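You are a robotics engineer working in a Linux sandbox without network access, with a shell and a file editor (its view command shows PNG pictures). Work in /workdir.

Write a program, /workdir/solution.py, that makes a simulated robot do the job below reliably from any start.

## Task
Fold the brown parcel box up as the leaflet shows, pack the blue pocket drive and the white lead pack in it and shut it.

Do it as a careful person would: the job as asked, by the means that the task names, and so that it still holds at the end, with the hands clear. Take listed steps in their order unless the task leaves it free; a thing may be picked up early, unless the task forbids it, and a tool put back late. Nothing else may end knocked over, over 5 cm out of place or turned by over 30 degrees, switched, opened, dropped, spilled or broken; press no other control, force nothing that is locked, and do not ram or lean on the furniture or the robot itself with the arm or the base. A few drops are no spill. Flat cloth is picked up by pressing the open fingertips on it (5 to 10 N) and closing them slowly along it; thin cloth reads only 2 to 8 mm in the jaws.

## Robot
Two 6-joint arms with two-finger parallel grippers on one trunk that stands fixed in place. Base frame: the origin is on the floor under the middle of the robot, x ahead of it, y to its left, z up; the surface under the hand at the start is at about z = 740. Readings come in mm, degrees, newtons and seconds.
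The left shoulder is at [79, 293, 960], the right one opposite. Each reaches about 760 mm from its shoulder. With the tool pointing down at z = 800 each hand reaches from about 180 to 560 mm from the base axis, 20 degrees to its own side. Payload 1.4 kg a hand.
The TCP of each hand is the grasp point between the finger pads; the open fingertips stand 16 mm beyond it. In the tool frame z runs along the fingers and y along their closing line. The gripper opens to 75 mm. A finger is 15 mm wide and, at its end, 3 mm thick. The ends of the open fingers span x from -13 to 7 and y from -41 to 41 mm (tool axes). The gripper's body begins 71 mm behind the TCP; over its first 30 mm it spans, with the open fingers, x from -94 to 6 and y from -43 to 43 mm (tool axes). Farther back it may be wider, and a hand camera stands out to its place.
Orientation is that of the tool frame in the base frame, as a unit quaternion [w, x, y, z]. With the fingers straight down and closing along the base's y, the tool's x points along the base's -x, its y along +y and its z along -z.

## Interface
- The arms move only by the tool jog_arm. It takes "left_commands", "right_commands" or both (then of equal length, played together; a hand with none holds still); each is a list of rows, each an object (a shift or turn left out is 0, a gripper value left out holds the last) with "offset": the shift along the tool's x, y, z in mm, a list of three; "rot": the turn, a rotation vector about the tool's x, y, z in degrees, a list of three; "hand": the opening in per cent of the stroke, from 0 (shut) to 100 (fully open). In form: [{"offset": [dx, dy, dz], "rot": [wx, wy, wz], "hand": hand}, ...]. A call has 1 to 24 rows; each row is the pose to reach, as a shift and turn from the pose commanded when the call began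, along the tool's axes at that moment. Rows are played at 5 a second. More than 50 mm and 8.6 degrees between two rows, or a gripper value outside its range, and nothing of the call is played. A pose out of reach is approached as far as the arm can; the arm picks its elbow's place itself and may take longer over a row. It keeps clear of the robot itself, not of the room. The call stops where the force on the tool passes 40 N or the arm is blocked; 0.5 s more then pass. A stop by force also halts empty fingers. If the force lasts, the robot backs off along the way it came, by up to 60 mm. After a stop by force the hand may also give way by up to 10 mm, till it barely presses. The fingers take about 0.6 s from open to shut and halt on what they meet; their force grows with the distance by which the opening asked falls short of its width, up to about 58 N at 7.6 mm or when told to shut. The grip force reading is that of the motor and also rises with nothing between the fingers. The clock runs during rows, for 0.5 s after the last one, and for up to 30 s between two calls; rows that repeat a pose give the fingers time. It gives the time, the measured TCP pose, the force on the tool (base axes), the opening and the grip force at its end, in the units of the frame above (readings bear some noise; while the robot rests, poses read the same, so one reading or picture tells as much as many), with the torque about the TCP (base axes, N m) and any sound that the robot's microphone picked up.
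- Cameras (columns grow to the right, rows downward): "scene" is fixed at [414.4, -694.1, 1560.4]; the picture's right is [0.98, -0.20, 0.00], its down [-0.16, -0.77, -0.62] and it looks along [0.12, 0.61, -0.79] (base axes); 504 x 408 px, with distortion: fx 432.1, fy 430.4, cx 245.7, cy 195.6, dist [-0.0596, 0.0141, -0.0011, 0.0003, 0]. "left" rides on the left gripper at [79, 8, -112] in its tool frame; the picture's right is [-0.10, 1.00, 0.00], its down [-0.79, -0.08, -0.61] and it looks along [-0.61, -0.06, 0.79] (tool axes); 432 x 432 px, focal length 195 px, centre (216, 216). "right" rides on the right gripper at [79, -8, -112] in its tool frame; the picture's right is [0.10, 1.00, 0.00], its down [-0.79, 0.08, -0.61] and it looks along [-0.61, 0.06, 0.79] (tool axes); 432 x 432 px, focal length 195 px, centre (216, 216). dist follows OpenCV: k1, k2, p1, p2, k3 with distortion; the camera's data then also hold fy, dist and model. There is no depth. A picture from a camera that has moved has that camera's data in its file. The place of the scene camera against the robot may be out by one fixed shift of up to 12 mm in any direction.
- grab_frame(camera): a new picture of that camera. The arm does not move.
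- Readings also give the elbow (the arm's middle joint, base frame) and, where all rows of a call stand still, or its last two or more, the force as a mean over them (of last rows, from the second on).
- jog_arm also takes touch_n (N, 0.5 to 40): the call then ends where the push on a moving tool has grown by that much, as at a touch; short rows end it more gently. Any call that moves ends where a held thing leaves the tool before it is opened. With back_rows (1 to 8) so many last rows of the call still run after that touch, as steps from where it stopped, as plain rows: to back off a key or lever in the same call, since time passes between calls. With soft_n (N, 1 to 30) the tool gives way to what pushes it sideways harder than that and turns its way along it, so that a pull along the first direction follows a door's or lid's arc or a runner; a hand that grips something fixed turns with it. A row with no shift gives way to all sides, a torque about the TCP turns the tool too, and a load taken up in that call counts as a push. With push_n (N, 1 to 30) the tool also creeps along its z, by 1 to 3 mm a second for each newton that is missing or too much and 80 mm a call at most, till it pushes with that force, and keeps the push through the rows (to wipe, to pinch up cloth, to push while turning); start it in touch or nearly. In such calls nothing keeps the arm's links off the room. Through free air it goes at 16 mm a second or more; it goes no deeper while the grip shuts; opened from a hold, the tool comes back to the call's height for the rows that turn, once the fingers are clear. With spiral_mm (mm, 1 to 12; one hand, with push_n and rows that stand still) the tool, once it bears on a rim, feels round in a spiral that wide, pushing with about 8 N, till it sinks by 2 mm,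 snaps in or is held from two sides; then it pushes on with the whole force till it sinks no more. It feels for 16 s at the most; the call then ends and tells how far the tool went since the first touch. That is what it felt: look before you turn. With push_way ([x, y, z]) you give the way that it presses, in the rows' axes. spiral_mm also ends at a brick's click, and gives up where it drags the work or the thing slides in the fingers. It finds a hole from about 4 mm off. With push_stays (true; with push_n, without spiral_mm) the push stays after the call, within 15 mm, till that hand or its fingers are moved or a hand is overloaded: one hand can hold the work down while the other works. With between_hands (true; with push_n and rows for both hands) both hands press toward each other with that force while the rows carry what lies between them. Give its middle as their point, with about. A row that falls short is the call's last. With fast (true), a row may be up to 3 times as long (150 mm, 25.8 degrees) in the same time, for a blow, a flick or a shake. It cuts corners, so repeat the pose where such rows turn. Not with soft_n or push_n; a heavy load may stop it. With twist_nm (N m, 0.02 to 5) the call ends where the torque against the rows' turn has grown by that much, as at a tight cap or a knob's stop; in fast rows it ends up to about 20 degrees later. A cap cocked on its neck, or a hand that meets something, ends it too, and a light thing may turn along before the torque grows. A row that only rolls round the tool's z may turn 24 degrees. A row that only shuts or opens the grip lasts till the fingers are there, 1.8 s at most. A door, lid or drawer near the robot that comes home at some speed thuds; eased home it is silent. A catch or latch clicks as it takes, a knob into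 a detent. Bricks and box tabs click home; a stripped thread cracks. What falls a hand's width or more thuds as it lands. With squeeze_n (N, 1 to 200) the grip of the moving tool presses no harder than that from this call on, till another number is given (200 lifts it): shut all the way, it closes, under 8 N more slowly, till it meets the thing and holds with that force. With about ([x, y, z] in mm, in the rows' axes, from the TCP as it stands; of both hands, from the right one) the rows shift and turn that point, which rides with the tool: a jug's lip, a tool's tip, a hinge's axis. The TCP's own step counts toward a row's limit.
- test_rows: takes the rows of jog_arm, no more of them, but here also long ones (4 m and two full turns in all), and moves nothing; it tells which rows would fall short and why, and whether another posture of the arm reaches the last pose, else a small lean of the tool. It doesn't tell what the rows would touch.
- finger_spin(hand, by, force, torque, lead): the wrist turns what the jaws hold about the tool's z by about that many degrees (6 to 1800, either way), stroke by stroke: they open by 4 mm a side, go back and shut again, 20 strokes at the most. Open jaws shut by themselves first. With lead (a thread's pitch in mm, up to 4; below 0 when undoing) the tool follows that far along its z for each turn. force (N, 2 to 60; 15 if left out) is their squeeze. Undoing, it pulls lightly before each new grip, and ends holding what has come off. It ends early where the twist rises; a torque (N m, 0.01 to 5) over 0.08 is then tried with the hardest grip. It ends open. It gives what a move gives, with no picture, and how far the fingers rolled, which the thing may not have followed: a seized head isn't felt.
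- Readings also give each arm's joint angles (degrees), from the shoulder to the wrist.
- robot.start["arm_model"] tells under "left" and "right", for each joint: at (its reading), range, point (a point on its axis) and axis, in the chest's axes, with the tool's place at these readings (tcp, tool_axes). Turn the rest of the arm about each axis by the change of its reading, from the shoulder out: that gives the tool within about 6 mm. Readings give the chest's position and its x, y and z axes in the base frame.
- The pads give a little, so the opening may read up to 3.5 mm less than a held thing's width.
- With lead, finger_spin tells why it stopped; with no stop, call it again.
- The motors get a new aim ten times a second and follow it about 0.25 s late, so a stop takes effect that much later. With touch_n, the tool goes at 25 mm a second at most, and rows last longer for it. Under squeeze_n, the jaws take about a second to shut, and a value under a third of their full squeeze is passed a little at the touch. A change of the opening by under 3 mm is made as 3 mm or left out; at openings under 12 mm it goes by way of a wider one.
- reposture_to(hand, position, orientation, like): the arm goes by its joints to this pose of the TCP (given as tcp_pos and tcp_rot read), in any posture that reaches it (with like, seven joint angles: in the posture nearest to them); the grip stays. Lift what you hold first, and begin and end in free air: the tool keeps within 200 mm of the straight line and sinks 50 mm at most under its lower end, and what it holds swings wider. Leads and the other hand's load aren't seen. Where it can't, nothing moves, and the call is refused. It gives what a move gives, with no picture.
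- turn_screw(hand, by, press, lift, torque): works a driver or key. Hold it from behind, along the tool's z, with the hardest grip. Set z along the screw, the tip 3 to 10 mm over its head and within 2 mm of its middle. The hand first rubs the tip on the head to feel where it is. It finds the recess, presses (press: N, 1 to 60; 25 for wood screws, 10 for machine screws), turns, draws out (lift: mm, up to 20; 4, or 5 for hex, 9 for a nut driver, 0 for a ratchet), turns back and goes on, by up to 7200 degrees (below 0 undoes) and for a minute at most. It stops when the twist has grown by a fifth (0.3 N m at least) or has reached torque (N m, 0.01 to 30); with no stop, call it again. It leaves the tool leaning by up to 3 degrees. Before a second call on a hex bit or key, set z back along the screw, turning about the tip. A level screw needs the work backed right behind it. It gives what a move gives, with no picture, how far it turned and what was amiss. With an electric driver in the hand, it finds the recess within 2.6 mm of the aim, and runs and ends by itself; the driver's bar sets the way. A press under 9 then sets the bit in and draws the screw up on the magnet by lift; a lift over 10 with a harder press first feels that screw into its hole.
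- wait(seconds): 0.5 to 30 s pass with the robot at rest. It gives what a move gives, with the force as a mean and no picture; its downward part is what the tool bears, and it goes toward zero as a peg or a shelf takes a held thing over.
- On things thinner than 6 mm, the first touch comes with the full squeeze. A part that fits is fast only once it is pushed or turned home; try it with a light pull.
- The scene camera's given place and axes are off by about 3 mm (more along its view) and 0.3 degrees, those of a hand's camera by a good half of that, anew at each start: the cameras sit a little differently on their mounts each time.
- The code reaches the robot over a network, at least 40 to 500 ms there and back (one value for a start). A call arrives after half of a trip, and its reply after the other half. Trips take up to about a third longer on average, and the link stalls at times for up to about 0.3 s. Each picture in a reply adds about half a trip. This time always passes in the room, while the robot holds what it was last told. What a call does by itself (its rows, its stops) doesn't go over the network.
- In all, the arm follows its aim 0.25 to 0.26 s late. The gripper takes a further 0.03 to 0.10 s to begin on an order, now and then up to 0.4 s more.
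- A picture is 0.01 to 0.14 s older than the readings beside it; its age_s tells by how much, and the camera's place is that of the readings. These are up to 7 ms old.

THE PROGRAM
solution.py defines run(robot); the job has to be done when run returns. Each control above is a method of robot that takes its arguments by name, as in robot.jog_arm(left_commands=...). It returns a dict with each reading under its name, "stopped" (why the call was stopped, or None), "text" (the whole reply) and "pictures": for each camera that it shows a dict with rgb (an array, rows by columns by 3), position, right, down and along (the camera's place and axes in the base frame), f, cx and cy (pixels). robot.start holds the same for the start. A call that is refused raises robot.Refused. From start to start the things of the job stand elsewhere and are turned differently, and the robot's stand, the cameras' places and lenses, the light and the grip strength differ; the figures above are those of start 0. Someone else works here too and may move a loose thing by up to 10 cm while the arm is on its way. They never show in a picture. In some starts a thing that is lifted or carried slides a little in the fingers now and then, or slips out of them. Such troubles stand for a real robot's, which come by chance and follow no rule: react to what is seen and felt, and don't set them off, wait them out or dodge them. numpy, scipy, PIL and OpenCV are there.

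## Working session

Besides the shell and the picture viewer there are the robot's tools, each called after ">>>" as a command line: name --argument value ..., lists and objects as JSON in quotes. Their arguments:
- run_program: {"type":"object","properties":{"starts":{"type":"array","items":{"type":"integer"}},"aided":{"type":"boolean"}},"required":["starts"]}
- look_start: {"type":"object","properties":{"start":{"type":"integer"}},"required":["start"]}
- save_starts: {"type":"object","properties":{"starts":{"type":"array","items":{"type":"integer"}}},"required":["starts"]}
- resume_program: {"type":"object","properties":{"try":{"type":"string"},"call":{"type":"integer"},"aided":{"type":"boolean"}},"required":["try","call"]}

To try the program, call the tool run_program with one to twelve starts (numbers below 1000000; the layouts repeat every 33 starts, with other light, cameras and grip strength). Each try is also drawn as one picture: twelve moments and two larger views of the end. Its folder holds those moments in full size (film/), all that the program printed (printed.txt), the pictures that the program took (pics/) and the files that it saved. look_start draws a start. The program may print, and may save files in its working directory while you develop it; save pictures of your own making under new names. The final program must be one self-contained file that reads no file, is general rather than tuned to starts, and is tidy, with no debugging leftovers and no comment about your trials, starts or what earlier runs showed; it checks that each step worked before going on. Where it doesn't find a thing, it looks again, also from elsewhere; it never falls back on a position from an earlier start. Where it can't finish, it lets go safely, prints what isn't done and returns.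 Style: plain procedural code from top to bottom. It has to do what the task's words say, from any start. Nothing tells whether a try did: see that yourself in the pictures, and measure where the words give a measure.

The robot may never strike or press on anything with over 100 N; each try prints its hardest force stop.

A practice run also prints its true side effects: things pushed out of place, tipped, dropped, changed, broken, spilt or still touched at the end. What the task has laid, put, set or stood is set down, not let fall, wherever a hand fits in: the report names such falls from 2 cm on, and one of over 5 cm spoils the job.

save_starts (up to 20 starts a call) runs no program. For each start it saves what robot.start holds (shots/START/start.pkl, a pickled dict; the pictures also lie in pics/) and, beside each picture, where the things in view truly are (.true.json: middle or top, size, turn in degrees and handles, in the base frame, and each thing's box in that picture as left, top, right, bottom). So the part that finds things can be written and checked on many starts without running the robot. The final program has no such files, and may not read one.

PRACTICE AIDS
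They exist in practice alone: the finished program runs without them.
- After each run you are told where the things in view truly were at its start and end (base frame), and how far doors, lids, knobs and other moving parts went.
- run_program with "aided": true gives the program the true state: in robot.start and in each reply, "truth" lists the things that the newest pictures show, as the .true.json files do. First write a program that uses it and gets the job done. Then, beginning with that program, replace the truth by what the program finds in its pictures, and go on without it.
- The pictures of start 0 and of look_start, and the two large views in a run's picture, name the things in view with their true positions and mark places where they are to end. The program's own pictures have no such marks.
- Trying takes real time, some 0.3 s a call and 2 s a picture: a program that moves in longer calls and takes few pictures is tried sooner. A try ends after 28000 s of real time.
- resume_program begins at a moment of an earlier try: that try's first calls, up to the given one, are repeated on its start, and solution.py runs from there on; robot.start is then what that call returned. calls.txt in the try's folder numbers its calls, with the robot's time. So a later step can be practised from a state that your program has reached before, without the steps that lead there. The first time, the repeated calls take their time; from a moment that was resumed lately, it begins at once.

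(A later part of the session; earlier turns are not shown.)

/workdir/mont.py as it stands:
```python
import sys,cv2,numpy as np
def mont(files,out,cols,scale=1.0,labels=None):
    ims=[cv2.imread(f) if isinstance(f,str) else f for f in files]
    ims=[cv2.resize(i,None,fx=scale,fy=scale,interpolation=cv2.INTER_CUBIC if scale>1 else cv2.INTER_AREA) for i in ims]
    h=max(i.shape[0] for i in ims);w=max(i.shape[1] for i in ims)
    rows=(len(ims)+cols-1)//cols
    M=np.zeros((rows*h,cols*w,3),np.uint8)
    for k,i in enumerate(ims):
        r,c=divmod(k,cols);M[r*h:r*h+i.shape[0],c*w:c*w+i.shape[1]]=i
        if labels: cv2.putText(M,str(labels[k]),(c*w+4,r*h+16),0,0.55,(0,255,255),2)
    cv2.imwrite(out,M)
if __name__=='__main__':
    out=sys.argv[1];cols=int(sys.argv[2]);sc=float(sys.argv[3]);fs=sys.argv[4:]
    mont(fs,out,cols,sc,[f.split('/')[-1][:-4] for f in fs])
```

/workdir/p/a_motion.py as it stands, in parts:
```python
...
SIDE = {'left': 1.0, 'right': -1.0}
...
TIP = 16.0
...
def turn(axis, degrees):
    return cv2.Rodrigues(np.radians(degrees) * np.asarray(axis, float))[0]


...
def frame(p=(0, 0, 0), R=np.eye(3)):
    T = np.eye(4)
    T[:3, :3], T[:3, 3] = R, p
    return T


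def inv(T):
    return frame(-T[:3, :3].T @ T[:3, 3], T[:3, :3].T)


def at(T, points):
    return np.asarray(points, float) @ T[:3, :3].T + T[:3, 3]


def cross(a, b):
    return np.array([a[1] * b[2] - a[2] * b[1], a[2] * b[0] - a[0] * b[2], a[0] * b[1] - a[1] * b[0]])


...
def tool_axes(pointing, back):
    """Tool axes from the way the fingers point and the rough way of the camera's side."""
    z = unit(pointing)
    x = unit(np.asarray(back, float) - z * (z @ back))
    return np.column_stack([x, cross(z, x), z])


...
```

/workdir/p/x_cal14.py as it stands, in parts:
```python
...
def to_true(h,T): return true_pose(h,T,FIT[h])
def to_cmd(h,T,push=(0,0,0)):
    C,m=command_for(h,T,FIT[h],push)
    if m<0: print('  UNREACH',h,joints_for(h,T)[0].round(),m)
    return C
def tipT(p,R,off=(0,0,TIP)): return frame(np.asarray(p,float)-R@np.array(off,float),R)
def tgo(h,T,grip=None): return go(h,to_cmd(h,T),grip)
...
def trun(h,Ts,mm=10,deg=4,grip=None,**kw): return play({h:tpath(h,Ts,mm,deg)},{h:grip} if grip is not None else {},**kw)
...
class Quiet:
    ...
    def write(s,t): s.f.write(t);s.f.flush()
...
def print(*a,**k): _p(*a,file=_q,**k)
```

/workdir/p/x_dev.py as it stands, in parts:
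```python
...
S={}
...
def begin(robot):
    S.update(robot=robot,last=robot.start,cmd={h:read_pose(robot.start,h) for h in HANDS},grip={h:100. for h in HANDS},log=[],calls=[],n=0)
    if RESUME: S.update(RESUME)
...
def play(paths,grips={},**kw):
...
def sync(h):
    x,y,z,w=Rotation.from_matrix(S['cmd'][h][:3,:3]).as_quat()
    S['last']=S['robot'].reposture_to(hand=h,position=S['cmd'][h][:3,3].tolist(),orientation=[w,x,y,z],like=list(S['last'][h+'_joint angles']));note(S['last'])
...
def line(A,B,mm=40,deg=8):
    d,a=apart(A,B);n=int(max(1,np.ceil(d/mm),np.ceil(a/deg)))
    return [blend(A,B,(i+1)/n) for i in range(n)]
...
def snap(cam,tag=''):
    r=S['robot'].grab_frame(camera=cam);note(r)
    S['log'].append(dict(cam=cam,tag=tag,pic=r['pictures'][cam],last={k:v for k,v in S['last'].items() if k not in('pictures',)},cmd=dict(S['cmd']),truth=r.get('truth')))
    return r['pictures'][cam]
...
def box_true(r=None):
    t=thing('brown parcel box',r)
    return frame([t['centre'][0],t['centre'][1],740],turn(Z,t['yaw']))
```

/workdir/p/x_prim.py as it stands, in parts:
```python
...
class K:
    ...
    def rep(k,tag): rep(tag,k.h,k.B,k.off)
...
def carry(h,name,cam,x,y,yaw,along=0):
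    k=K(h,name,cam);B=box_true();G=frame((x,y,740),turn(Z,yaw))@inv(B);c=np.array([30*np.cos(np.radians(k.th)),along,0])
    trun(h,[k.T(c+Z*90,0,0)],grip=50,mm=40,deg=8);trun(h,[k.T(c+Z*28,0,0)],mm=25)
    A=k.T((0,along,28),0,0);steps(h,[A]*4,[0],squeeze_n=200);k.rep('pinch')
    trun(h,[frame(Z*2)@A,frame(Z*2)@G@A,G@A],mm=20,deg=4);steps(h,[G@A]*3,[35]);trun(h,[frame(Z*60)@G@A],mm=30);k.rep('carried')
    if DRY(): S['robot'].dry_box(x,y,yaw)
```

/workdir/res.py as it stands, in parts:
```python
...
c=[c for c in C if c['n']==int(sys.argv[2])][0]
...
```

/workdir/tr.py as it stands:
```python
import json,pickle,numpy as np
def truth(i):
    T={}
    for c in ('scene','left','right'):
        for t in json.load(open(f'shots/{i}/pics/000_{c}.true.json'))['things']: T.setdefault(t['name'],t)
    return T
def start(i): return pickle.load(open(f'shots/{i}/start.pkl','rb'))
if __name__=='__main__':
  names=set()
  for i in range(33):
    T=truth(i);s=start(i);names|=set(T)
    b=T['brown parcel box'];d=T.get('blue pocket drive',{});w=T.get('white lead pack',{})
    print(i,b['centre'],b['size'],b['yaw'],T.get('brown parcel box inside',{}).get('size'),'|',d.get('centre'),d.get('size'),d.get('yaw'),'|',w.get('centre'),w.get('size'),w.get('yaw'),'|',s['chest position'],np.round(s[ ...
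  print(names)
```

```bash
cd /workdir && cat p/x_dev.py p/x_cal14.py p/x_prim.py p/e5.py p/x_end.py; cat last.sh b.sh
```

```text
import pickle
S={}
RESUME=None
def begin(robot):
    S.update(robot=robot,last=robot.start,cmd={h:read_pose(robot.start,h) for h in HANDS},grip={h:100. for h in HANDS},log=[],calls=[],n=0)
    if RESUME: S.update(RESUME)
def rows(h,poses,grips):
    C=inv(S['cmd'][h]);out=[]
    for T,g in zip(poses,grips):
        D=C@T
        out.append({'offset':D[:3,3].tolist(),'rot':turn_vector(D[:3,:3]).tolist(),'hand':float(g)})
    return out
def play(paths,grips={},**kw):
    n=max(len(p) for p in paths.values())
    for k in range(0,n,24):
        args={};ends={}
        for h,p in paths.items():
            p=list(p)+[p[-1]]*(n-len(p));g=grips.get(h,S['grip'][h])
            g=list(g)+[g[-1]]*(n-len(g)) if np.ndim(g) else [g]*n
            args[h+'_commands']=rows(h,p[k:k+24],g[k:k+24]);ends[h]=(p[k:k+24][-1],g[k:k+24][-1])
        r=S['robot'].jog_arm(**args,**kw);S['last']=r
        odd=[l for l in r['text'].split('\n') if 'reach' in l or 'stopped' in l or 'sound' in l or 'heard' in l]
        if odd: print('  !!',r['time_s'],str(odd)[-150:])
        for h in paths:
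            S['cmd'][h],S['grip'][h]=ends[h]
            if r['stopped'] or 'out of reach' in r['text'] or 'push_n' in kw: S['cmd'][h]=read_pose(r,h)
        note(r)
        if r['stopped']: break
    return r
def note(r):
    S['n']+=1;S['calls'].append(dict(n=S['n'],cmd=dict(S['cmd']),grip=dict(S['grip']),r={k:v for k,v in r.items() if k!='pictures'}))
def sync(h):
    x,y,z,w=Rotation.from_matrix(S['cmd'][h][:3,:3]).as_quat()
    S['last']=S['robot'].reposture_to(hand=h,position=S['cmd'][h][:3,3].tolist(),orientation=[w,x,y,z],like=list(S['last'][h+'_joint angles']));note(S['last'])
def wait(t): S['last']=S['robot'].wait(seconds=t);note(S['last'])
def line(A,B,mm=40,deg=8):
    d,a=apart(A,B);n=int(max(1,np.ceil(d/mm),np.ceil(a/deg)))
    return [blend(A,B,(i+1)/n) for i in range(n)]
def jline(h,A,B,mm=45,deg=8):
    qa,_=joints_for(h,A);qb,m=joints_for(h,B)
    if m<0: print('  unreachable',h,qb.round(),m)
    n=1
    while True:
        P=[A]+[chain(h,qa+(qb-qa)*(i+1)/n)[2] for i in range(n)]
        if all(d<=mm and a<=deg for d,a in (apart(u,v) for u,v in zip(P,P[1:]))): return P[1:]
        n+=1
def go(h,T,grip=None,**kw):
    p=jline(h,S['cmd'][h],T)
    return play({h:p+[p[-1]]},{h:grip} if grip is not None else {},**kw)
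def slide(h,T,mm=10,deg=4,grip=None,**kw):
    p=line(S['cmd'][h],T,mm,deg)
    return play({h:p+[p[-1]]},{h:grip} if grip is not None else {},**kw)
def snap(cam,tag=''):
    r=S['robot'].grab_frame(camera=cam);note(r)
    S['log'].append(dict(cam=cam,tag=tag,pic=r['pictures'][cam],last={k:v for k,v in S['last'].items() if k not in('pictures',)},cmd=dict(S['cmd']),truth=r.get('truth')))
    return r['pictures'][cam]
def dump():
    pickle.dump(S['log'],open('log.pkl','wb'));pickle.dump(S['calls'],open('calls.pkl','wb'))
def thing(n,r=None):
    for t in (r or S['last'])['truth']:
        if t['name']==n: return t
def box_true(r=None):
    t=thing('brown parcel box',r)
    return frame([t['centre'][0],t['centre'][1],740],turn(Z,t['yaw']))
FIT={'left':np.array([1.84, 0.5, -0.23, -1.1, 5.52, 2.01, -7.23, 3.35, -1.92, 0.23, -1.23, -0.16, 0.08, 0.11, -0.8, 0.99, -1.77]),
'right':np.array([0.38, 0.75, 0.05, 2.88, 1.69, 4.57, 13.4, -1.03, -1.8, 0.07, -1.14, -0.15, -0.15, -0.07, -0.31, -1.05, -2.59])}
def to_true(h,T): return true_pose(h,T,FIT[h])
def to_cmd(h,T,push=(0,0,0)):
    C,m=command_for(h,T,FIT[h],push)
    if m<0: print('  UNREACH',h,joints_for(h,T)[0].round(),m)
    return C
def tipT(p,R,off=(0,0,TIP)): return frame(np.asarray(p,float)-R@np.array(off,float),R)
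def tgo(h,T,grip=None): return go(h,to_cmd(h,T),grip)
def tpath(h,Ts,mm=10,deg=4):
    out=[];A=S['cmd'][h]
    for T in Ts:
        C=to_cmd(h,T);out+=line(A,C,mm,deg);A=C
    return out+[out[-1]]
def trun(h,Ts,mm=10,deg=4,grip=None,**kw): return play({h:tpath(h,Ts,mm,deg)},{h:grip} if grip is not None else {},**kw)
SHORT={'right side':'side+','left side':'side-','right front ear':'fear+','left front ear':'fear-','right back ear':'bear+','left back ear':'bear-','front wall':'front','wall top':'top','inner wall':'inner','back wall':'back','lid':'lid','lid flap':'flap','right lid wing':'wing+','left lid wing':'wing-'}
def angles_true(r=None):
    return {SHORT[t['name'][17:]]:t['now'] for t in (r or S['last'])['truth'] if 'now' in t}
def rep(tag,h,B,off=(0,0,TIP)):
    r=S['last'];T=to_true(h,read_pose(r,h));C=to_true(h,S['cmd'][h]);b=thing('brown parcel box')
    print(S['n'],tag,h[0],'tip',at(inv(B)@T,off).round(1),'cmd',at(inv(B)@C,off).round(1),'F',(B[:3,:3].T@r[h+'_contact_force']).round(1),'gap',r[h+'_finger_gap'],b and (*b['centre'],b['yaw'],b['tilt']),{k:v for k,v in angles_true().items() if abs(v)>1})
np.set_printoptions(suppress=True,linewidth=200)
import sys
class Quiet:
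    def __init__(s): s.f=open('out.txt','w')
    def write(s,t): s.f.write(t);s.f.flush()
    def flush(s): pass
_q=Quiet();_p=print
def print(*a,**k): _p(*a,file=_q,**k)
def cs(a): return np.array([np.cos(np.radians(a)),0,np.sin(np.radians(a))])
CREASE={'side+':((84,0),0,49),'side-':((-84,0),180,49),'wing+':((79.4,220),0,40.6),'wing-':((-79.4,220),180,40.6),'flap':((0,283.5),90,40),
 'inner':((0,-137.3),-90,46.7),'front':((0,-81.6),-90,49),'back':((0,81.6),90,49)}
DRY=lambda:'dry_box' in type(S['robot']).__dict__
class K:
    def __init__(k,h,name,cam):
        k.h,k.name=h,name;p,yaw,k.L=CREASE[name];k.B=box_true()@frame((*p,0),turn(Z,yaw))
        k.c=np.sign(k.B[:3,1]@np.array(cam,float));k.s=np.sign(tool_axes(-Z,k.c*Y)[0,1]);k.th=angles_true().get(name,0)
    def T(k,p,a,y):
        "tip point p (crease frame), roll a, y: offset of that point from the middle towards outside"
        R=turn(Y,-a)@tool_axes(-Z,k.c*Y);k.off=(-3,k.s*y,TIP)
        return k.B@tipT(p,R,k.off)
    def rep(k,tag): rep(tag,k.h,k.B,k.off)
def steps(h,Ts,gaps,press=0,**kw):
    press=np.broadcast_to(press,len(Ts))
    return play({h:[to_cmd(h,T,-Z*f) for T,f in zip(Ts,press)]},{h:[float(np.clip(g/.75,0,100)) for g in gaps]},**kw)
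def drag(h,x,y,yaw,cam):
    B=box_true();R=B[:3,:3]@tool_axes(-Z,np.sign(B[:3,1]@np.array(cam,float))*Y)
    D=inv(B)@tipT(at(B,(0,40,0)),R);G=frame((x,y,740),turn(Z,yaw));up=lambda z:frame((0,0,z))
    tgo(h,up(60)@B@D,100);trun(h,[up(10)@B@D,up(2)@B@D],mm=20);rep('press',h,B)
    G1=frame(G[:3,3],B[:3,:3]);G1[:3,3]+=at(G,D[:3,3])-at(G1,D[:3,3])
    trun(h,[up(2)@B@D]*2+[up(2)@G1@D],mm=12,push_n=5);rep('dragged',h,G);trun(h,[up(30)@G1@D],mm=30);sync(h);rep('sync',h,G)
    if DRY(): S['robot'].dry_box(*G1[:2,3],np.degrees(np.arctan2(B[1,0],B[0,0])))
    B=box_true();G=frame(B[:3,3],G[:3,:3]);G[:3,3]+=at(B,D[:3,3])-at(G,D[:3,3]);trun(h,[up(10)@B@D,up(2)@B@D],mm=20)
    Ts=[up(3)@B@D]*2+line(up(3)@B@D,up(3)@G@D,deg=4)+[up(3)@G@D]*3
    steps(h,Ts,[75],[5]+[10]*(len(Ts)-3)+[5,0]);rep('turned',h,G);trun(h,[up(60)@G@D],mm=30)
    if DRY(): S['robot'].dry_box(x,y,yaw)
def pinned(k,top=38,sq=14,N=20,final=None):
    h=k.h;th=k.th;b=float(np.clip(67-k.L*np.cos(np.radians(th)),8,k.L+7))
    if th<4: b=10
    g0=b+k.L*np.cos(np.radians(th));g=min(g0+7,75);p=np.array([-b,0,3.]);a0=-3
    trun(h,[k.T(p+Z*(15+k.L*np.sin(np.radians(th))),a0,-g/2)],grip=g/.75,mm=40,deg=8)
    path=tpath(h,[k.T(p+Z*4,a0,-g/2),k.T(p-Z,a0,-g/2)],mm=15)
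    play({h:path+[to_cmd(h,k.T(p,a0,-g/2),-Z*f) for f in (N/2,N,N)]});k.rep('down b=%d'%b)
    hh=k.L*np.sin(np.radians(th))-g0*np.sin(np.radians(a0))-1.5
    def gap(a):
        t=np.arange(th,180.);e=np.stack([b+k.L*np.cos(np.radians(t)),k.L*np.sin(np.radians(t))-1.5],1)
        i=np.argmin(np.abs(e@[-np.sin(np.radians(a)),np.cos(np.radians(a))]-hh)+(t>100+a)*99)
        return e[i]@[np.cos(np.radians(a)),np.sin(np.radians(a))]
    steps(h,[k.T(p,a0,-gap(a0)/2)]*4,[gap(a0)-12],N,squeeze_n=sq);k.rep('squeezed')
    A=list(np.linspace(a0,top,int((top-a0)/5.5)+2)[1:])
    G=[gap(a) for a in A]
    gend=max(b*.55,G[-1]-25) if not final else b*.8
    if th>35: A+=[top]*3;G+=list(np.linspace(G[-1],gend,4)[1:])
    A+=[top];G+=[G[-1]]
    steps(h,[k.T(p,a,-g/2) for a,g in zip(A,G)],[max(g-12,gend) for g in G],N,squeeze_n=sq);k.rep('rolled')
    if final:
        A=[];G=[]
        for t in np.linspace(130,final,8):
            e=32*cs(t)+1.5*cs(t-90)+(b,0,-1.5);A.append(min(top,np.degrees(np.arctan2(e[2],e[0]))));G.append(np.linalg.norm(e))
        A+=A[-1:];G+=G[-1:]
        steps(h,[k.T(p,a,-g/2) for a,g in zip(A,G)],G,N);k.rep('flat')
        A=A[::-1];G=G[::-1]
        steps(h,[k.T(p,a,-g/2) for a,g in zip(A,G)],G,N)
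    G=list(np.linspace(G[-1],75,7)[1:]);A=list(np.linspace(top,top-20,7)[1:])
    Ts=[k.T(p,a,-g/2) for a,g in zip(A,G)];G+=[75]*3
    Ts+=[k.T(p+Z*z,a,-37.5) for z,a in ((4,top-20),(25,top-26),(55,top-32))]
    steps(h,Ts,G,[N,N*.85,N*.7,N*.55,N*.4,N*.2,0,0,0]);k.rep('up')
def carry(h,name,cam,x,y,yaw,along=0):
    k=K(h,name,cam);B=box_true();G=frame((x,y,740),turn(Z,yaw))@inv(B);c=np.array([30*np.cos(np.radians(k.th)),along,0])
    trun(h,[k.T(c+Z*90,0,0)],grip=50,mm=40,deg=8);trun(h,[k.T(c+Z*28,0,0)],mm=25)
    A=k.T((0,along,28),0,0);steps(h,[A]*4,[0],squeeze_n=200);k.rep('pinch')
    trun(h,[frame(Z*2)@A,frame(Z*2)@G@A,G@A],mm=20,deg=4);steps(h,[G@A]*3,[35]);trun(h,[frame(Z*60)@G@A],mm=30);k.rep('carried')
    if DRY(): S['robot'].dry_box(x,y,yaw)
def run(robot):
    begin(robot);h='right';sync(h);trun(h,[frame(Z*70)@to_true(h,S['cmd'][h])],mm=30)
    carry(h,'side-',-Y,375,-170,180)
    for i in range(5):
        k=K(h,'side+',-Y)
        if DRY(): k.th=[0,9,30,46,78,90][i]
        if k.th>42: break
        pinned(k,top=25 if k.th<4 else 38,sq=12 if k.th<35 else 22)
    E=lambda t,r:r*cs(t)+(0,0,1.5)
    for dw in (0,0,5,20,30):
        k=K(h,'side+',-Y);t0=max(k.th,62)
        if not dw and k.th<55: trun(h,[k.T(E(t0,80),t0-90,0)],grip=50,mm=30,deg=8)
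        trun(h,[k.T(E(t0,34),t0-90,0)],grip=50);steps(h,[k.T(E(t0,34),t0-90,0)]*3,[0],squeeze_n=200);k.rep('pinch')
        trun(h,[k.T(E(t,34)-Z*(t-60)*.1,t-90,0) for t in np.linspace(t0,120,10)],deg=8);k.rep('roll')
        if dw: wait(dw);k.rep('wait %d'%dw)
        trun(h,[k.T(E(t,34),t-90,0) for t in np.linspace(120,65,9)],deg=8)
        steps(h,[k.T(E(65,34),-25,0)]*3,[37]);k.rep('open')
    wait(30);k.rep('wait')
    trun(h,[k.T(E(80,100),0,0)],mm=30)
_run=run
def run(robot):
    try: _run(robot)
    except Exception:
        import traceback;print(traceback.format_exc())
    dump()
#!/bin/bash
# last.sh cols scale glob : print out.txt of the last run and montage
cd /workdir; R=$(ls -dt runs/* | head -1); echo $R; cat $R/out.txt 2>/dev/null; tail -8 $R/printed.txt | cut -c1-300
if [ -n "$1" ]; then python3 mont.py v/a.png $1 $2 $(ls $R/pics/*.png | grep -v /000_ | tail -${3:-12}); fi
#!/bin/bash
cd /workdir; for f in "$@"; do cat p/$f.py; echo; echo; done > solution.py; python3 -m py_compile solution.py
```

>>> resume_program --try "016_start14" --call 52 --aided true

```text
start 14: the program ran to its end; ended at 313 s after 54 calls; force stops 0; side effects: none; picture: runs/017_start14/film.png
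truly, at the start (base frame, mm): brown parcel box middle [457.0, -95.0, 741.0], turned -170.0 degrees; blue pocket drive middle [451.0, 251.0, 748.0], turned 68.0 degrees; brown parcel box inside top [458.0, -97.0, 743.0], turned -170.0 degrees; white lead pack middle [299.0, 215.0, 750.0], turned -19.0 degrees; brown parcel box right side middle [350.0, -114.0, 741.0], turned to 0.0 degrees (shut 90.0, open 0.0); brown parcel box right front ear middle [332.0, -8.0, 741.0], turned to -0.0 degrees (shut 90.0, open 0.0); brown parcel box front wall middle [439.0, 9.0, 741.0], turned to -0.0 degrees (shut 90.0, open 0.0); brown parcel box right back ear middle [368.0, -218.0, 741.0], turned to 0.0 degrees (shut 90.0, open 0.0); brown parcel box wall top middle [435.0, 37.0, 741.0], turned to -0.0 degrees (shut 90.0, open 0.0); brown parcel box inner wall middle [430.0, 64.0, 741.0], turned to 0.0 degrees (shut 90.0, open 0.0); brown parcel box back wall middle [475.0, -200.0, 741.0], turned to -0.0 degrees (shut 90.0, open 0.0); brown parcel box left side middle [565.0, -77.0, 741.0], turned to 0.0 degrees (shut 90.0, open 0.0); brown parcel box left front ear middle [546.0, 29.0, 741.0], turned to -0.0 degrees (shut 90.0, open 0.0); brown parcel box right lid wing middle [396.0, -320.0, 741.0], turned to 0.0 degrees (shut 90.0, open 0.0); brown parcel box left back ear middle [582.0, -181.0, 741.0], turned to 0.0 degrees (shut 90.0, open 0.0); brown parcel box lid middle [493.0, -300.0, 741.0], turned to 0.0 degrees (shut 90.0, open 0.0)
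truly, at the end (base frame, mm): brown parcel box middle [388.0, -175.0, 742.0], turned 179.0 degrees; blue pocket drive middle [451.0, 251.0, 748.0], turned 68.0 degrees; brown parcel box inside top [388.0, -177.0, 743.0], turned 179.0 degrees; white lead pack middle [299.0, 215.0, 750.0], turned -19.0 degrees; brown parcel box right side middle [294.0, -174.0, 764.0], turned to 64.6 degrees (shut 90.0, open 0.0); brown parcel box right back ear middle [292.0, -280.0, 764.0], turned to 0.6 degrees (shut 90.0, open 0.0); brown parcel box right front ear middle [296.0, -66.0, 764.0], turned to 0.3 degrees (shut 90.0, open 0.0); brown parcel box front wall middle [390.0, -69.0, 742.0], turned to 0.5 degrees (shut 90.0, open 0.0); brown parcel box back wall middle [387.0, -281.0, 742.0], turned to -0.0 degrees (shut 90.0, open 0.0); brown parcel box wall top middle [390.0, -41.0, 742.0], turned to -0.1 degrees (shut 90.0, open 0.0); brown parcel box left side middle [474.0, -177.0, 766.0], turned to 86.9 degrees (shut 90.0, open 0.0); brown parcel box inner wall middle [391.0, -14.0, 742.0], turned to -0.0 degrees (shut 90.0, open 0.0); brown parcel box left back ear middle [478.0, -282.0, 766.0], turned to -12.2 degrees (shut 90.0, open 0.0); brown parcel box left front ear middle [481.0, -70.0, 766.0], turned to -11.8 degrees (shut 90.0, open 0.0); brown parcel box right lid wing middle [287.0, -384.0, 742.0], turned to 0.2 degrees (shut 90.0, open 0.0); brown parcel box lid middle [385.0, -382.0, 741.0], turned to 0.0 degrees (shut 90.0, open 0.0)
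truly, parts that move: brown parcel box right side turns from 90 (shut) to 0 (open) degrees: 0 at the start, 0 to 121.5 on the way, 64.6 at the end; brown parcel box right front ear turns from 90 (shut) to 0 (open) degrees: -0 at the start, -0 to 0.4 on the way, 0.3 at the end; brown parcel box front wall turns from 90 (shut) to 0 (open) degrees: -0 at the start, -0 to 0.5 on the way, 0.5 at the end; brown parcel box right back ear turns from 90 (shut) to 0 (open) degrees: 0 at the start, 0 to 0.7 on the way, 0.6 at the end; brown parcel box wall top turns from 90 (shut) to 0 (open) degrees: -0 at the start, -0.1 to -0 on the way, -0.1 at the end; brown parcel box inner wall turns from 90 (shut) to 0 (open) degrees: 0 at the start, 0 to 0 on the way, -0 at the end; brown parcel box back wall turns from 90 (shut) to 0 (open) degrees: -0 at the start, -0.1 to 0.1 on the way, -0 at the end; brown parcel box left side turns from 90 (shut) to 0 (open) degrees: 0 at the start, 0 to 147.4 on the way, 86.9 at the end
```

View /workdir/start0/pics/000_scene.png

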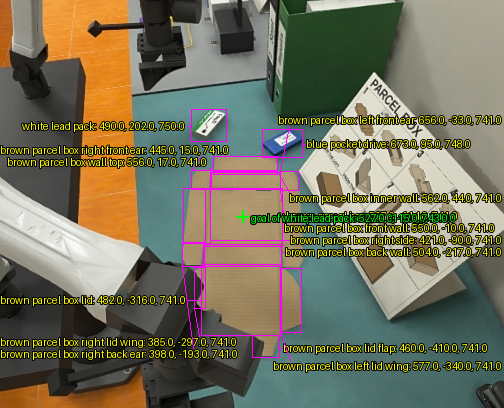

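```bash
cd /workdir && ./last.sh | cut -c1-260
```

```text
runs/017_start14
5 pinch r tip [-0.6 -0.1 28.7] cmd [-0.9 -0.2 28. ] F [3.8 0.8 1.5] gap 2.2 (358.0, -184.0, 741.0, -162.0, 0) {'side-': 89.6, 'bear-': -12.3, 'fear-': -12.0}
8 carried r tip [ 15.4 -17.6  87.6] cmd [ 15.2 -19.   88. ] F [ 0.9 -0.4 -0.8] gap 35.1 (375.0, -169.0, 742.0, -180.0, 0) {'side-': 88.0, 'bear-': -12.3, 'fear-': -12.0}
10 down b=10 r tip [-8.6  0.8  1.7] cmd [-3.  -7.2 -4.7] F [-3.8 -1.3 20.2] gap 65.9 (375.0, -169.0, 741.0, -180.0, 0) {'side-': 87.9, 'bear-': -12.3, 'fear-': -12.0}
11 squeezed r tip [-7.6  2.   1.5] cmd [-2.8 -7.1 -4.7] F [ 1.3 -1.8 19.6] gap 57.8 (373.0, -169.0, 741.0, -180.0, 0) {'side-': 87.9, 'bear-': -12.3, 'fear-': -12.0}
12 rolled r tip [-9.9  2.3  0.5] cmd [-46.2 -19.9 -14.7] F [-0.3 -1.1 21.2] gap 54.2 (373.0, -169.0, 741.0, -180.0, 0) {'side+': 33.2, 'side-': 87.9, 'bear-': -12.3, 'fear-': -12.0}
13 up r tip [-10.2   0.3  57.5] cmd [-9.8  0.2 58. ] F [-1.2  0.  -0.8] gap 74.9 (373.0, -169.0, 741.0, -180.0, 0) {'side+': 11.7, 'side-': 87.9, 'bear-': -12.3, 'fear-': -12.0}
15 down b=19 r tip [-16.2   0.2   2. ] cmd [-11.9  -7.1  -4.9] F [-0.  -1.  24.7] gap 74.3 (373.0, -169.0, 741.0, -180.0, 0) {'side+': 11.7, 'side-': 87.9, 'bear-': -12.3, 'fear-': -12.0}
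16 squeezed r tip [-14.9   0.8   1.3] cmd [-11.7  -7.1  -5. ] F [ 5.6  0.7 21.4] gap 62.5 (371.0, -169.0, 741.0, -179.0, 0) {'side+': 11.8, 'side-': 87.8, 'bear-': -12.3, 'fear-': -12.0}
17 rolled r tip [-19.8  -0.3  -2.3] cmd [-70.8 -22.6 -30.6] F [10.6  4.1 14.9] gap 45.5 (385.0, -171.0, 741.0, 179.0, 0) {'side+': 52.1, 'side-': 87.2, 'bear-': -12.3, 'fear-': -12.0}
18 up r tip [-20.2  -0.1  56.5] cmd [-18.9   0.2  58. ] F [-3.6 -1.4 -0.4] gap 75.1 (387.0, -171.0, 741.0, 179.0, 0) {'side+': 27.5, 'side-': 87.2, 'bear-': -12.3, 'fear-': -12.0}
20 down b=23 r tip [-20.9  -0.3   2.1] cmd [-15.8  -7.   -5.6] F [-2.7 -1.7 20.5] gap 74.5 (387.0, -171.0, 741.0, 179.0, 0) {'side+': 27.5, 'side-': 87.2, 'bear-': -12.3, 'fear-': -12.0}
21 squeezed r tip [-19.7   0.6   1. ] cmd [-15.6  -6.9  -5.6] F [ 6.  -0.6 22.5] gap 62.1 (386.0, -171.0, 741.0, 179.0, 0) {'side+': 27.6, 'side-': 87.2, 'bear-': -12.3, 'fear-': -12.0}
22 rolled r tip [-24.3   0.5  -1.9] cmd [-74.4 -21.5 -32.6] F [ 7.7  2.8 16.3] gap 35.8 (386.0, -171.0, 741.0, 179.0, 0) {'side+': 100.8, 'side-': 87.2, 'bear-': -12.3, 'fear-': -11.9}
23 up r tip [-23.1   0.4  58. ] cmd [-23.4   0.2  58. ] F [-2.1 -1.3 -1.4] gap 74.9 (386.0, -171.0, 741.0, 179.0, 0) {'side+': 50.3, 'side-': 87.2, 'bear-': -12.3, 'fear-': -11.9}
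26 pinch r tip [11.8 -0.  33.6] cmd [16.1  0.2 31.5] F [-0.1  0.9  1.9] gap 2.0 (391.0, -171.0, 741.0, 178.0, 0) {'side+': 61.7, 'side-': 87.1, 'bear-': -12.3, 'fear-': -11.9}
27 roll r tip [-15.9   1.9  31.2] cmd [-16.9   0.1  25. ] F [-2.5 -0.6 11.4] gap 2.0 (384.0, -172.0, 741.0, 178.0, 0) {'side+': 121.5, 'side-': 87.0, 'bear-': -12.3, 'fear-': -11.9}
29 open r tip [13.9  1.7 32.5] cmd [14.5  0.2 32.3] F [0.8 0.  3. ] gap 37.1 (389.0, -172.0, 741.0, 179.0, 0) {'side+': 61.8, 'side-': 87.0, 'bear-': -12.3, 'fear-': -11.9}
31 pinch r tip [14.8  0.6 31. ] cmd [16.1  0.2 31.5] F [-1.1  0.5  0.6] gap 2.2 (389.0, -172.0, 741.0, 179.0, 0) {'side+': 62.7, 'side-': 87.0, 'bear-': -12.3, 'fear-': -11.9}
32 roll r tip [-16.1   1.   28.3] cmd [-16.9   0.1  25. ] F [0.7 0.7 7.6] gap 2.2 (390.0, -171.0, 741.0, 179.0, 0) {'side+': 120.9, 'side-': 87.0, 'bear-': -12.3, 'fear-': -11.9}
34 open r tip [13.9 -0.4 31.4] cmd [14.5  0.2 32.3] F [1.6 0.9 0.6] gap 37.3 (389.0, -171.0, 741.0, 179.0, 0) {'side+': 65.4, 'side-': 87.0, 'bear-': -12.3, 'fear-': -11.9}
36 pinch r tip [13.5 -1.1 31.6] cmd [14.3  0.2 32.4] F [-1.7 -3.3  0.1] gap 2.2 (388.0, -171.0, 742.0, 179.0, 0) {'side+': 66.2, 'side-': 87.0, 'bear-': -12.3, 'fear-': -11.9}
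37 roll r tip [-15.7   0.5  28.3] cmd [-16.9   0.1  25. ] F [-0.7  0.7  7.3] gap 2.2 (389.0, -171.0, 741.0, 179.0, 0) {'side+': 121.2, 'side-': 87.0, 'bear-': -12.3, 'fear-': -11.9}
38 wait 5 r tip [-15.7   0.5  28.2] cmd [-16.9   0.1  25. ] F [-0.2  1.3  7.6] gap 2.2 (389.0, -171.0, 741.0, 179.0, 0) {'side+': 121.3, 'side-': 87.0, 'bear-': -12.3, 'fear-': -11.9}
40 open r tip [14.9  0.4 32.4] cmd [14.5  0.2 32.3] F [-0.2  0.1  1.8] gap 37.3 (386.0, -172.0, 742.0, 179.0, 0) {'side+': 66.5, 'side-': 87.0, 'bear-': -12.3, 'fear-': -11.9}
42 pinch r tip [12.6 -0.3 32.8] cmd [13.7  0.2 32.6] F [-0.1 -0.   0. ] gap 2.2 (386.0, -172.0, 741.0, 179.0, 0) {'side+': 66.7, 'side-': 87.0, 'bear-': -12.3, 'fear-': -11.9}
43 roll r tip [-17.1   1.1  29.1] cmd [-16.9   0.1  25. ] F [0.3 1.2 9.1] gap 2.0 (387.0, -173.0, 741.0, 179.0, 0) {'side+': 120.9, 'side-': 87.0, 'bear-': -12.3, 'fear-': -11.9}
44 wait 20 r tip [-16.4   1.2  29.3] cmd [-16.9   0.1  25. ] F [-1.3 -0.7  7.6] gap 2.0 (386.0, -174.0, 741.0, 179.0, 0) {'side+': 121.2, 'side-': 87.0, 'bear-': -12.3, 'fear-': -11.9}
46 open r tip [13.6  0.5 32.4] cmd [14.5  0.2 32.3] F [0.7 0.9 1.1] gap 37.1 (386.0, -174.0, 741.0, 179.0, 0) {'side+': 66.1, 'side-': 87.0, 'bear-': -12.3, 'fear-': -11.9}
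48 pinch r tip [12.9 -0.6 32.2] cmd [13.9  0.2 32.5] F [ 1.3 -0.3  0.9] gap 2.2 (386.0, -174.0, 741.0, 179.0, 0) {'side+': 66.1, 'side-': 87.0, 'bear-': -12.3, 'fear-': -11.9}
49 roll r tip [-15.6   0.2  29. ] cmd [-16.9   0.1  25. ] F [-1.5 -0.   9.9] gap 2.2 (386.0, -175.0, 741.0, 178.0, 0) {'side+': 120.4, 'side-': 87.0, 'bear-': -12.3, 'fear-': -11.9}
50 wait 30 r tip [-14.7   0.4  28.8] cmd [-16.9   0.1  25. ] F [-1.   0.5 10.2] gap 2.2 (385.0, -175.0, 741.0, 178.0, 0) {'side+': 120.8, 'side-': 87.0, 'bear-': -12.2, 'fear-': -11.8}
52 open r tip [13.7  1.1 32.3] cmd [14.5  0.2 32.3] F [0.9 1.5 1.4] gap 37.1 (388.0, -175.0, 742.0, 179.0, 0) {'side+': 64.6, 'side-': 86.9, 'bear-': -12.2, 'fear-': -11.8}
53 wait r tip [13.7  1.  32.2] cmd [14.5  0.2 32.3] F [ 0.4 -0.4  0.7] gap 37.1 (388.0, -175.0, 742.0, 179.0, 0) {'side+': 64.6, 'side-': 86.9, 'bear-': -12.2, 'fear-': -11.8}
```

View /workdir/runs/017_start14/film.png

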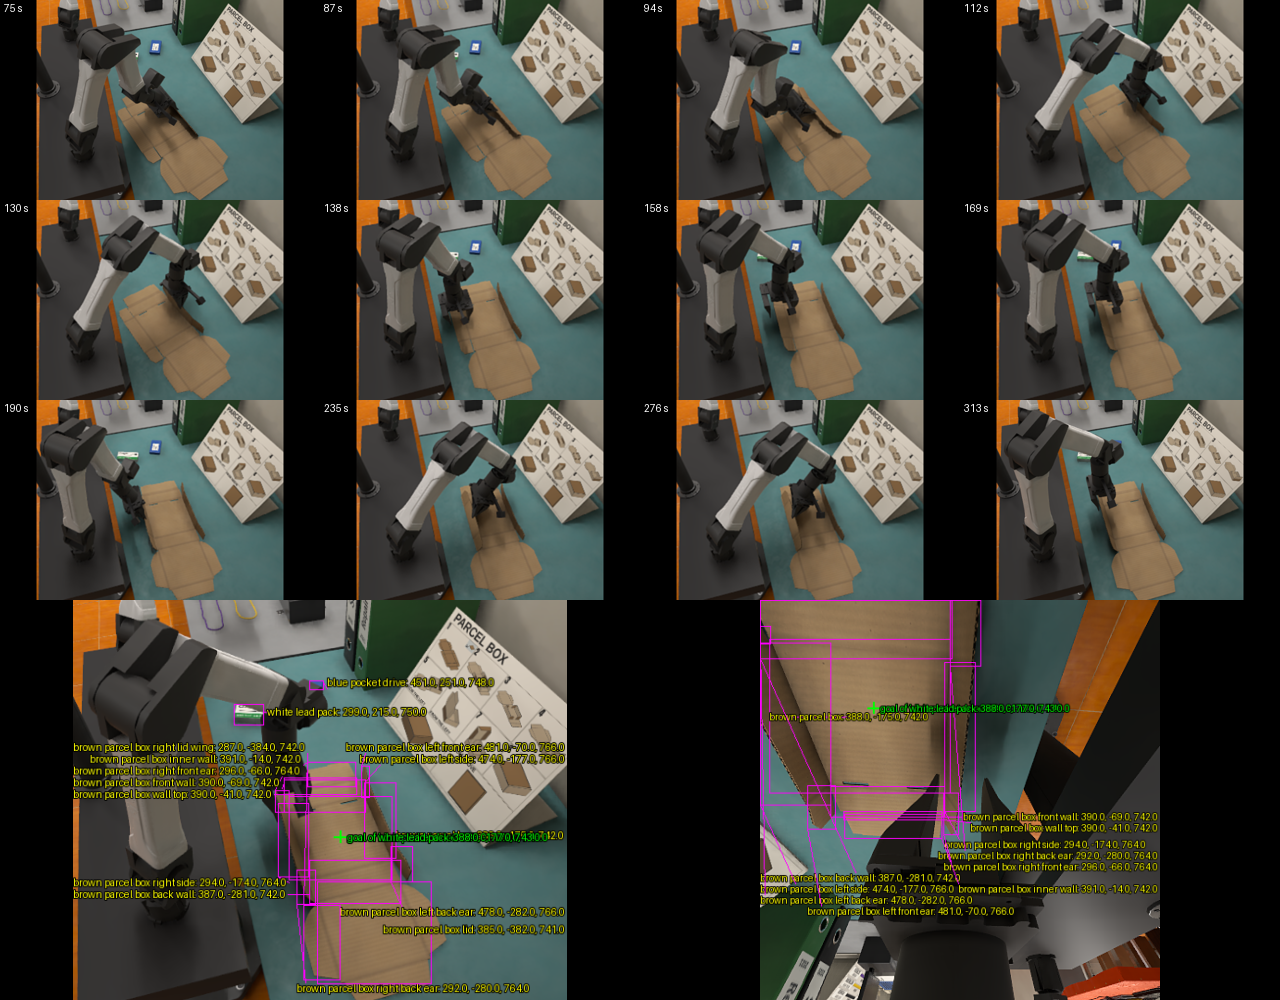

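```bash
cd /workdir
cat dry.py; cat res.py
cat > p/x_two.py <<'E'
def axes(h,B,lean,roll=0,yaw=0):
    "box-frame tool axes: closing along x, camera to the hand's own side, leaning that way; roll: top towards +x"
    out=Y*np.sign(B[1,1])*SIDE[h]
    return turn(Y,roll)@turn(Z,yaw)@turn(cross(Z,out),lean)@tool_axes(-Z,out)
def fpose(B,p,R,gap=0,way=X,cx=4):
    return B@tipT(p,R,(cx,np.sign(R[:,1]@way)*gap/2,TIP))
def path(h,B,pts,mm=40,deg=8,hold=1,**kw):
    "pts: (pose, gap, push in box frame)"
    P=[];G=[];A=S['cmd'][h];g0=S['grip'][h]
    for T,g,f in pts:
        C=to_cmd(h,T,B[:3,:3]@np.array(f,float));g=float(np.clip(g/.75,0,100));seg=line(A,C,mm,deg)
        P+=seg;G+=list(np.linspace(g0,g,len(seg)+1)[1:]);A=C;g0=g
    return play({h:P+[P[-1]]*hold},{h:G+[G[-1]]*hold},**kw)
O=np.zeros(3)
def hold(h,p,lean=30,N=20,R=None):
    B=box_true();R=axes(h,B,lean) if R is None else R;p=np.array([*p,3.])
    tgo(h,fpose(B,p+Z*90,R),0)
    path(h,B,[(fpose(B,p+Z*z,R),0,-Z*f) for z,f in ((50,0),(15,0),(4,0),(0,0),(0,N/2),(0,N))]);rep('hold',h,B,(4,0,TIP))
    S['held',h]=(B,p,R)
def unhold(h,up=90):
    B,p,R=S['held',h];path(h,B,[(fpose(B,p+Z*z,R),0,O) for z in (0,5,up)])
def park(h,B=None):
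    tgo(h,tipT((330,300*SIDE[h]-50,930),tool_axes(-Z,-X)))
def push_side(h,sx,y,th0,th1,r=38,lean=20):
    B=box_true();R=axes(h,B,lean);c=np.array([84*sx,y,1.5]);way=X*sx
    def pt(t):
        d=np.array([sx*np.cos(np.radians(t)),0,np.sin(np.radians(t))]);n=np.array([sx*np.sin(np.radians(t)),0,-np.cos(np.radians(t))])
        p=c+r*d+1.5*n
        if t<90: p[0]=c[0]+49*d[0]+1.5*n[0];p[2]=min(p[2],r)
        f=min(t-th0,60)*.0066/(r/1000)
        return fpose(B,p,R,75,way),75,-n*max(f,0)
    T0=pt(th0)[0];sh=lambda v:frame(B[:3,:3]@v)
    tgo(h,sh(way*10+Z*60)@T0,100)
    path(h,B,[(sh(way*10-Z*8)@T0,75,O)],mm=30)
    A=np.linspace(th0,th1,12)
    path(h,B,[pt(t) for t in A],hold=3);off=(4,np.sign(R[:,1]@way)*37.5,TIP);rep('pushed',h,B,off);print('   want',at(inv(B)@pt(th1)[0],off).round(1))
    back=[pt(t) for t in np.linspace(th1,85,7)[1:]]
    path(h,B,[(T,g,f*k) for (T,g,f),k in zip(back,np.linspace(.8,0,6))]+[(sh(way*8)@back[-1][0],75,O),(sh(way*8+Z*50)@back[-1][0],75,O)]);rep('back',h,B,off)
def ear(h,sx,sy,top=148,r=40,z=16,lean=22,ph0=-12):
    B=box_true();R=axes(h,B,lean);c=np.array([84*sx,78.3*sy,z]);way=-X*sx;sh=lambda v:frame(B[:3,:3]@v)
    def pt(t,k=1):
        s,co=np.sin(np.radians(t)),np.cos(np.radians(t));d=np.array([-sx*s,sy*co,0]);n=np.array([sx*co,sy*s,0])
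        p=c+r*d+n*(1.5+max(co,0)*18+abs(s)*7.5)
        gap=min(75,(85.5-p[0]*sx)+np.interp(t,[100,140],[25,0])) if t>90 else 75
        f=np.interp(t,[0,90,130,145],[0,2.2,2.6,0])*k
        return fpose(B,p,R,gap,way,-3),gap,-n*f
    T0=pt(ph0-14)[0]
    tgo(h,sh(Z*60)@T0,100);path(h,B,[(T0,75,O)],mm=30)
    off=lambda:(-3,np.sign(R[:,1]@way)*S['grip'][h]*.375,TIP)
    path(h,B,[pt(t) for t in np.linspace(ph0,90,8)]);rep('ear90',h,B,off())
    path(h,B,[pt(t) for t in np.linspace(100,top,6)],hold=3,squeeze_n=20);rep('ear',h,B,off());print('   want',at(inv(B)@pt(top)[0],off()).round(1),pt(top)[1])
    back=[pt(t,0) for t in np.linspace(top,75,7)[1:]]
    path(h,B,back+[(sh(Z*60)@back[-1][0],75,O)]);rep('back',h,B,off())
E
cat > p/e6.py <<'E'
def run(robot):
    begin(robot);h='right';sync(h);trun(h,[frame(Z*40)@to_true(h,S['cmd'][h])],mm=30)
    carry(h,'side-',-Y,390,-90,180)
    tgo(h,fpose(box_true(),(60,90,120),axes(h,box_true(),20)))
    hold('left',(0,-68))
    push_side(h,1,55,64,149);snap('scene')
    ear(h,1,1,ph0=0);ear(h,-1,1);snap('scene')
    unhold('left');tgo('left',fpose(box_true(),(0,-130,110),axes('left',box_true(),22)))
    hold(h,(0,68))
    ear('left',1,-1,ph0=0);ear('left',-1,-1);snap('scene');snap('left');snap('right')
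E
./b.sh a_motion b_model x_dev x_cal14 x_prim x_two e6 x_end; python3 dry.py 14 | tail -20; grep -n "UNREACH\|unreach\|Trace" out.txt | head
```

```text
import sys,os,pickle,copy,importlib.util,numpy as np
from tr import start,truth
from scipy.spatial.transform import Rotation
os.makedirs('/tmp/dry',exist_ok=True)
i=int(sys.argv[1]);st=start(i);st['truth']=list(truth(i).values())
spec=importlib.util.spec_from_file_location('sol','/workdir/solution.py');os.chdir('/tmp/dry')
M=importlib.util.module_from_spec(spec);spec.loader.exec_module(M)
class Robot:
    class Refused(Exception): pass
    def __init__(s):
        s.start=st;s.r=dict(st);s.T={h:M.read_pose(st,h) for h in M.HANDS};s.t=0;s.n=0
    def reply(s):
        for h,T in s.T.items():
            x,y,z,w=Rotation.from_matrix(T[:3,:3]).as_quat();s.r[h+'_tcp_pos']=T[:3,3].tolist();s.r[h+'_tcp_rot']=[w,x,y,z]
        s.r['text']='';s.r['time_s']=s.t;s.n+=1;return dict(s.r)
    def jog_arm(s,**k):
        for h in M.HANDS:
            rows=k.get(h+'_commands')
            if not rows: continue
            assert len(rows)<=24;A=s.T[h];prev=A
            for r in rows:
                T=A@M.frame(r['offset'],M.turn(r['rot'],1));d,a=M.apart(prev,T);assert d<=50 and a<=8.6,(d,a);prev=T
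                q,m=M.joints_for(h,T)
                if m<0: print('DRY reach',s.n,h,q.round(),round(m))
                if T[0,3]>600: print('DRY far',s.n,h,T[:3,3].round())
            s.T[h]=prev;s.r[h+'_finger_gap']=rows[-1]['hand']*.75;n=len(rows)
        s.t+=n*.2+.7;return s.reply()
    def dry_box(s,x,y,yaw):
        for t in s.r['truth']:
            if t['name']=='brown parcel box': t['centre']=[x,y,741];t['yaw']=yaw
    def reposture_to(s,**k): return s.reply()
    def test_rows(s,**k): return s.reply()
    def grab_frame(s,camera): return s.reply()
    def wait(s,seconds): s.t+=seconds;return s.reply()
R=Robot()
if hasattr(M,'RESUME') and M.RESUME: R.T=dict(M.RESUME['cmd']);R.r.update(pickle.load(open('/tmp/res_reply.pkl','rb')));R.start=R.reply()
import io,contextlib
b=io.StringIO()
with contextlib.redirect_stdout(b): M.run(R)
L=b.getvalue().splitlines();print('\n'.join(L[:14]),len(L))
print('dry: calls',R.n,'time',round(R.t));os.system('grep -i unreach out.txt | head')
# res.py RUN CALL : write p/x_res.py holding the commanded state after that call
import sys,pickle,glob,numpy as np
C=pickle.load(open(glob.glob(f'runs/{sys.argv[1]}*/calls.pkl')[0],'rb'))
c=[c for c in C if c['n']==int(sys.argv[2])][0]
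open('p/x_res.py','w').write("RESUME=dict(n=%d,grip=%r,cmd={%s})\n"%(c['n'],{h:float(g) for h,g in c['grip'].items()},','.join("%r:np.array(%r)"%(h,T.tolist()) for h,T in c['cmd'].items())))
pickle.dump(c['r'],open('/tmp/res_reply.pkl','wb'));print(c['r']['time_s'])
  UNREACH right [ 28.  77.  14.  89.  -0. -72.] -40.86840875364712
  UNREACH right [ 28.  83.  14.  83.  -0. -72.] -29.884136927107278
  UNREACH left [-28.  77.  14.  78.  19.  61.] -26.403008339092565
  unreachable left [-29.  77.  14.  78.  15.  59.] -5.518901102298599
  UNREACH left [-28.  84.  14.  71.  19.  61.] -16.818295393571447
  UNREACH left [-27.  75.  33.  62.  19.  61.] -6.365548860487451
DRY reach 2 right [ 28.  76.  14.  86.  -2. -76.] -6
DRY reach 2 right [ 28.  76.  14.  86.  -2. -76.] -6
DRY reach 3 right [ 28.  75.  20.  81.  -2. -76.] 0
DRY reach 3 right [ 28.  78.  20.  79.  -2. -76.] 0
DRY reach 3 right [ 28.  82.  14.  80.  -2. -76.] -6
DRY reach 3 right [ 28.  82.  14.  80.  -2. -76.] -6
DRY reach 36 left [-29.  77.  14.  78.  15.  59.] -6
DRY reach 36 left [-29.  77.  14.  78.  15.  59.] -6
DRY reach 37 left [-29.  84.  14.  72.  15.  58.] -6
DRY reach 37 left [-29.  84.  14.  72.  15.  58.] -6
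DRY reach 38 left [-29.  84.  14.  72.  15.  59.] -6 11
dry: calls 44 time 82grep: out.txt: No such file or directory
```

```bash
cd /workdir && python3 - <<'E'
import re
s=open('p/x_two.py').read()
s=s.replace("def ear(h,sx,sy,top=148,r=40,z=16,lean=22,ph0=-12):\n    B=box_true();R=axes(h,B,lean);","def ear(h,sx,sy,top=148,r=40,z=16,lean=22,ph0=-12,roll=0):\n    B=box_true();R=axes(h,B,lean,roll);")
s=s.replace("gap=min(75,(85.5-p[0]*sx)+np.interp(t,[100,140],[25,0])) if t>90 else 75","gap=min(75,max(20,(85.5-p[0]*sx)+np.interp(t,[100,140],[25,0]))) if t<140 else 85.5-p[0]*sx")
s=s.replace("tgo(h,sh(Z*60)@T0,100);path(h,B,[(T0,75,O)],mm=30)\n    off=lambda","tgo(h,sh(Z*60)@T0,20/.75);path(h,B,[(T0,20,O)],mm=30)\n    off=lambda")
s=s.replace("path(h,B,back+[(sh(Z*60)@back[-1][0],75,O)]);rep('back',h,B,off())","path(h,B,back+[(sh(Z*60)@back[-1][0],back[-1][1],O)]);rep('back',h,B,off())")
open('p/x_two.py','w').write(s)
s=open('p/e6.py').read()
s=s.replace("ear('left',-1,-1)","ear('left',-1,-1,lean=25,roll=8)").replace("390,-90","390,-80")
open('p/e6.py','w').write(s)
E
sed -i 's/;os.system(.grep -i unreach out.txt | head.)//' dry.py
./b.sh a_motion b_model x_dev x_cal14 x_prim x_two e6 x_end; python3 dry.py 14 | tail -20; grep -n "UNREACH\|unreach\|Trace" /tmp/dry/out.txt | head; tail -3 runs/017_start14/calls.txt
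```

```text
DRY reach 2 right [ 28.  76.  14.  86.  -2. -76.] -6
DRY reach 2 right [ 28.  76.  14.  86.  -2. -76.] -6
DRY reach 3 right [ 28.  75.  20.  81.  -2. -76.] 0
DRY reach 3 right [ 28.  78.  20.  79.  -2. -76.] 0
DRY reach 3 right [ 28.  82.  14.  80.  -2. -76.] -6
DRY reach 3 right [ 28.  82.  14.  80.  -2. -76.] -6 6
dry: calls 44 time 81
1:  UNREACH right [ 28.  77.  14.  89.  -0. -72.] -40.86840875364712
2:  UNREACH right [ 28.  83.  14.  83.  -0. -72.] -29.884136927107278
104 280.0 s jog_arm
105 310.8 s wait
106 313.2 s jog_arm
```

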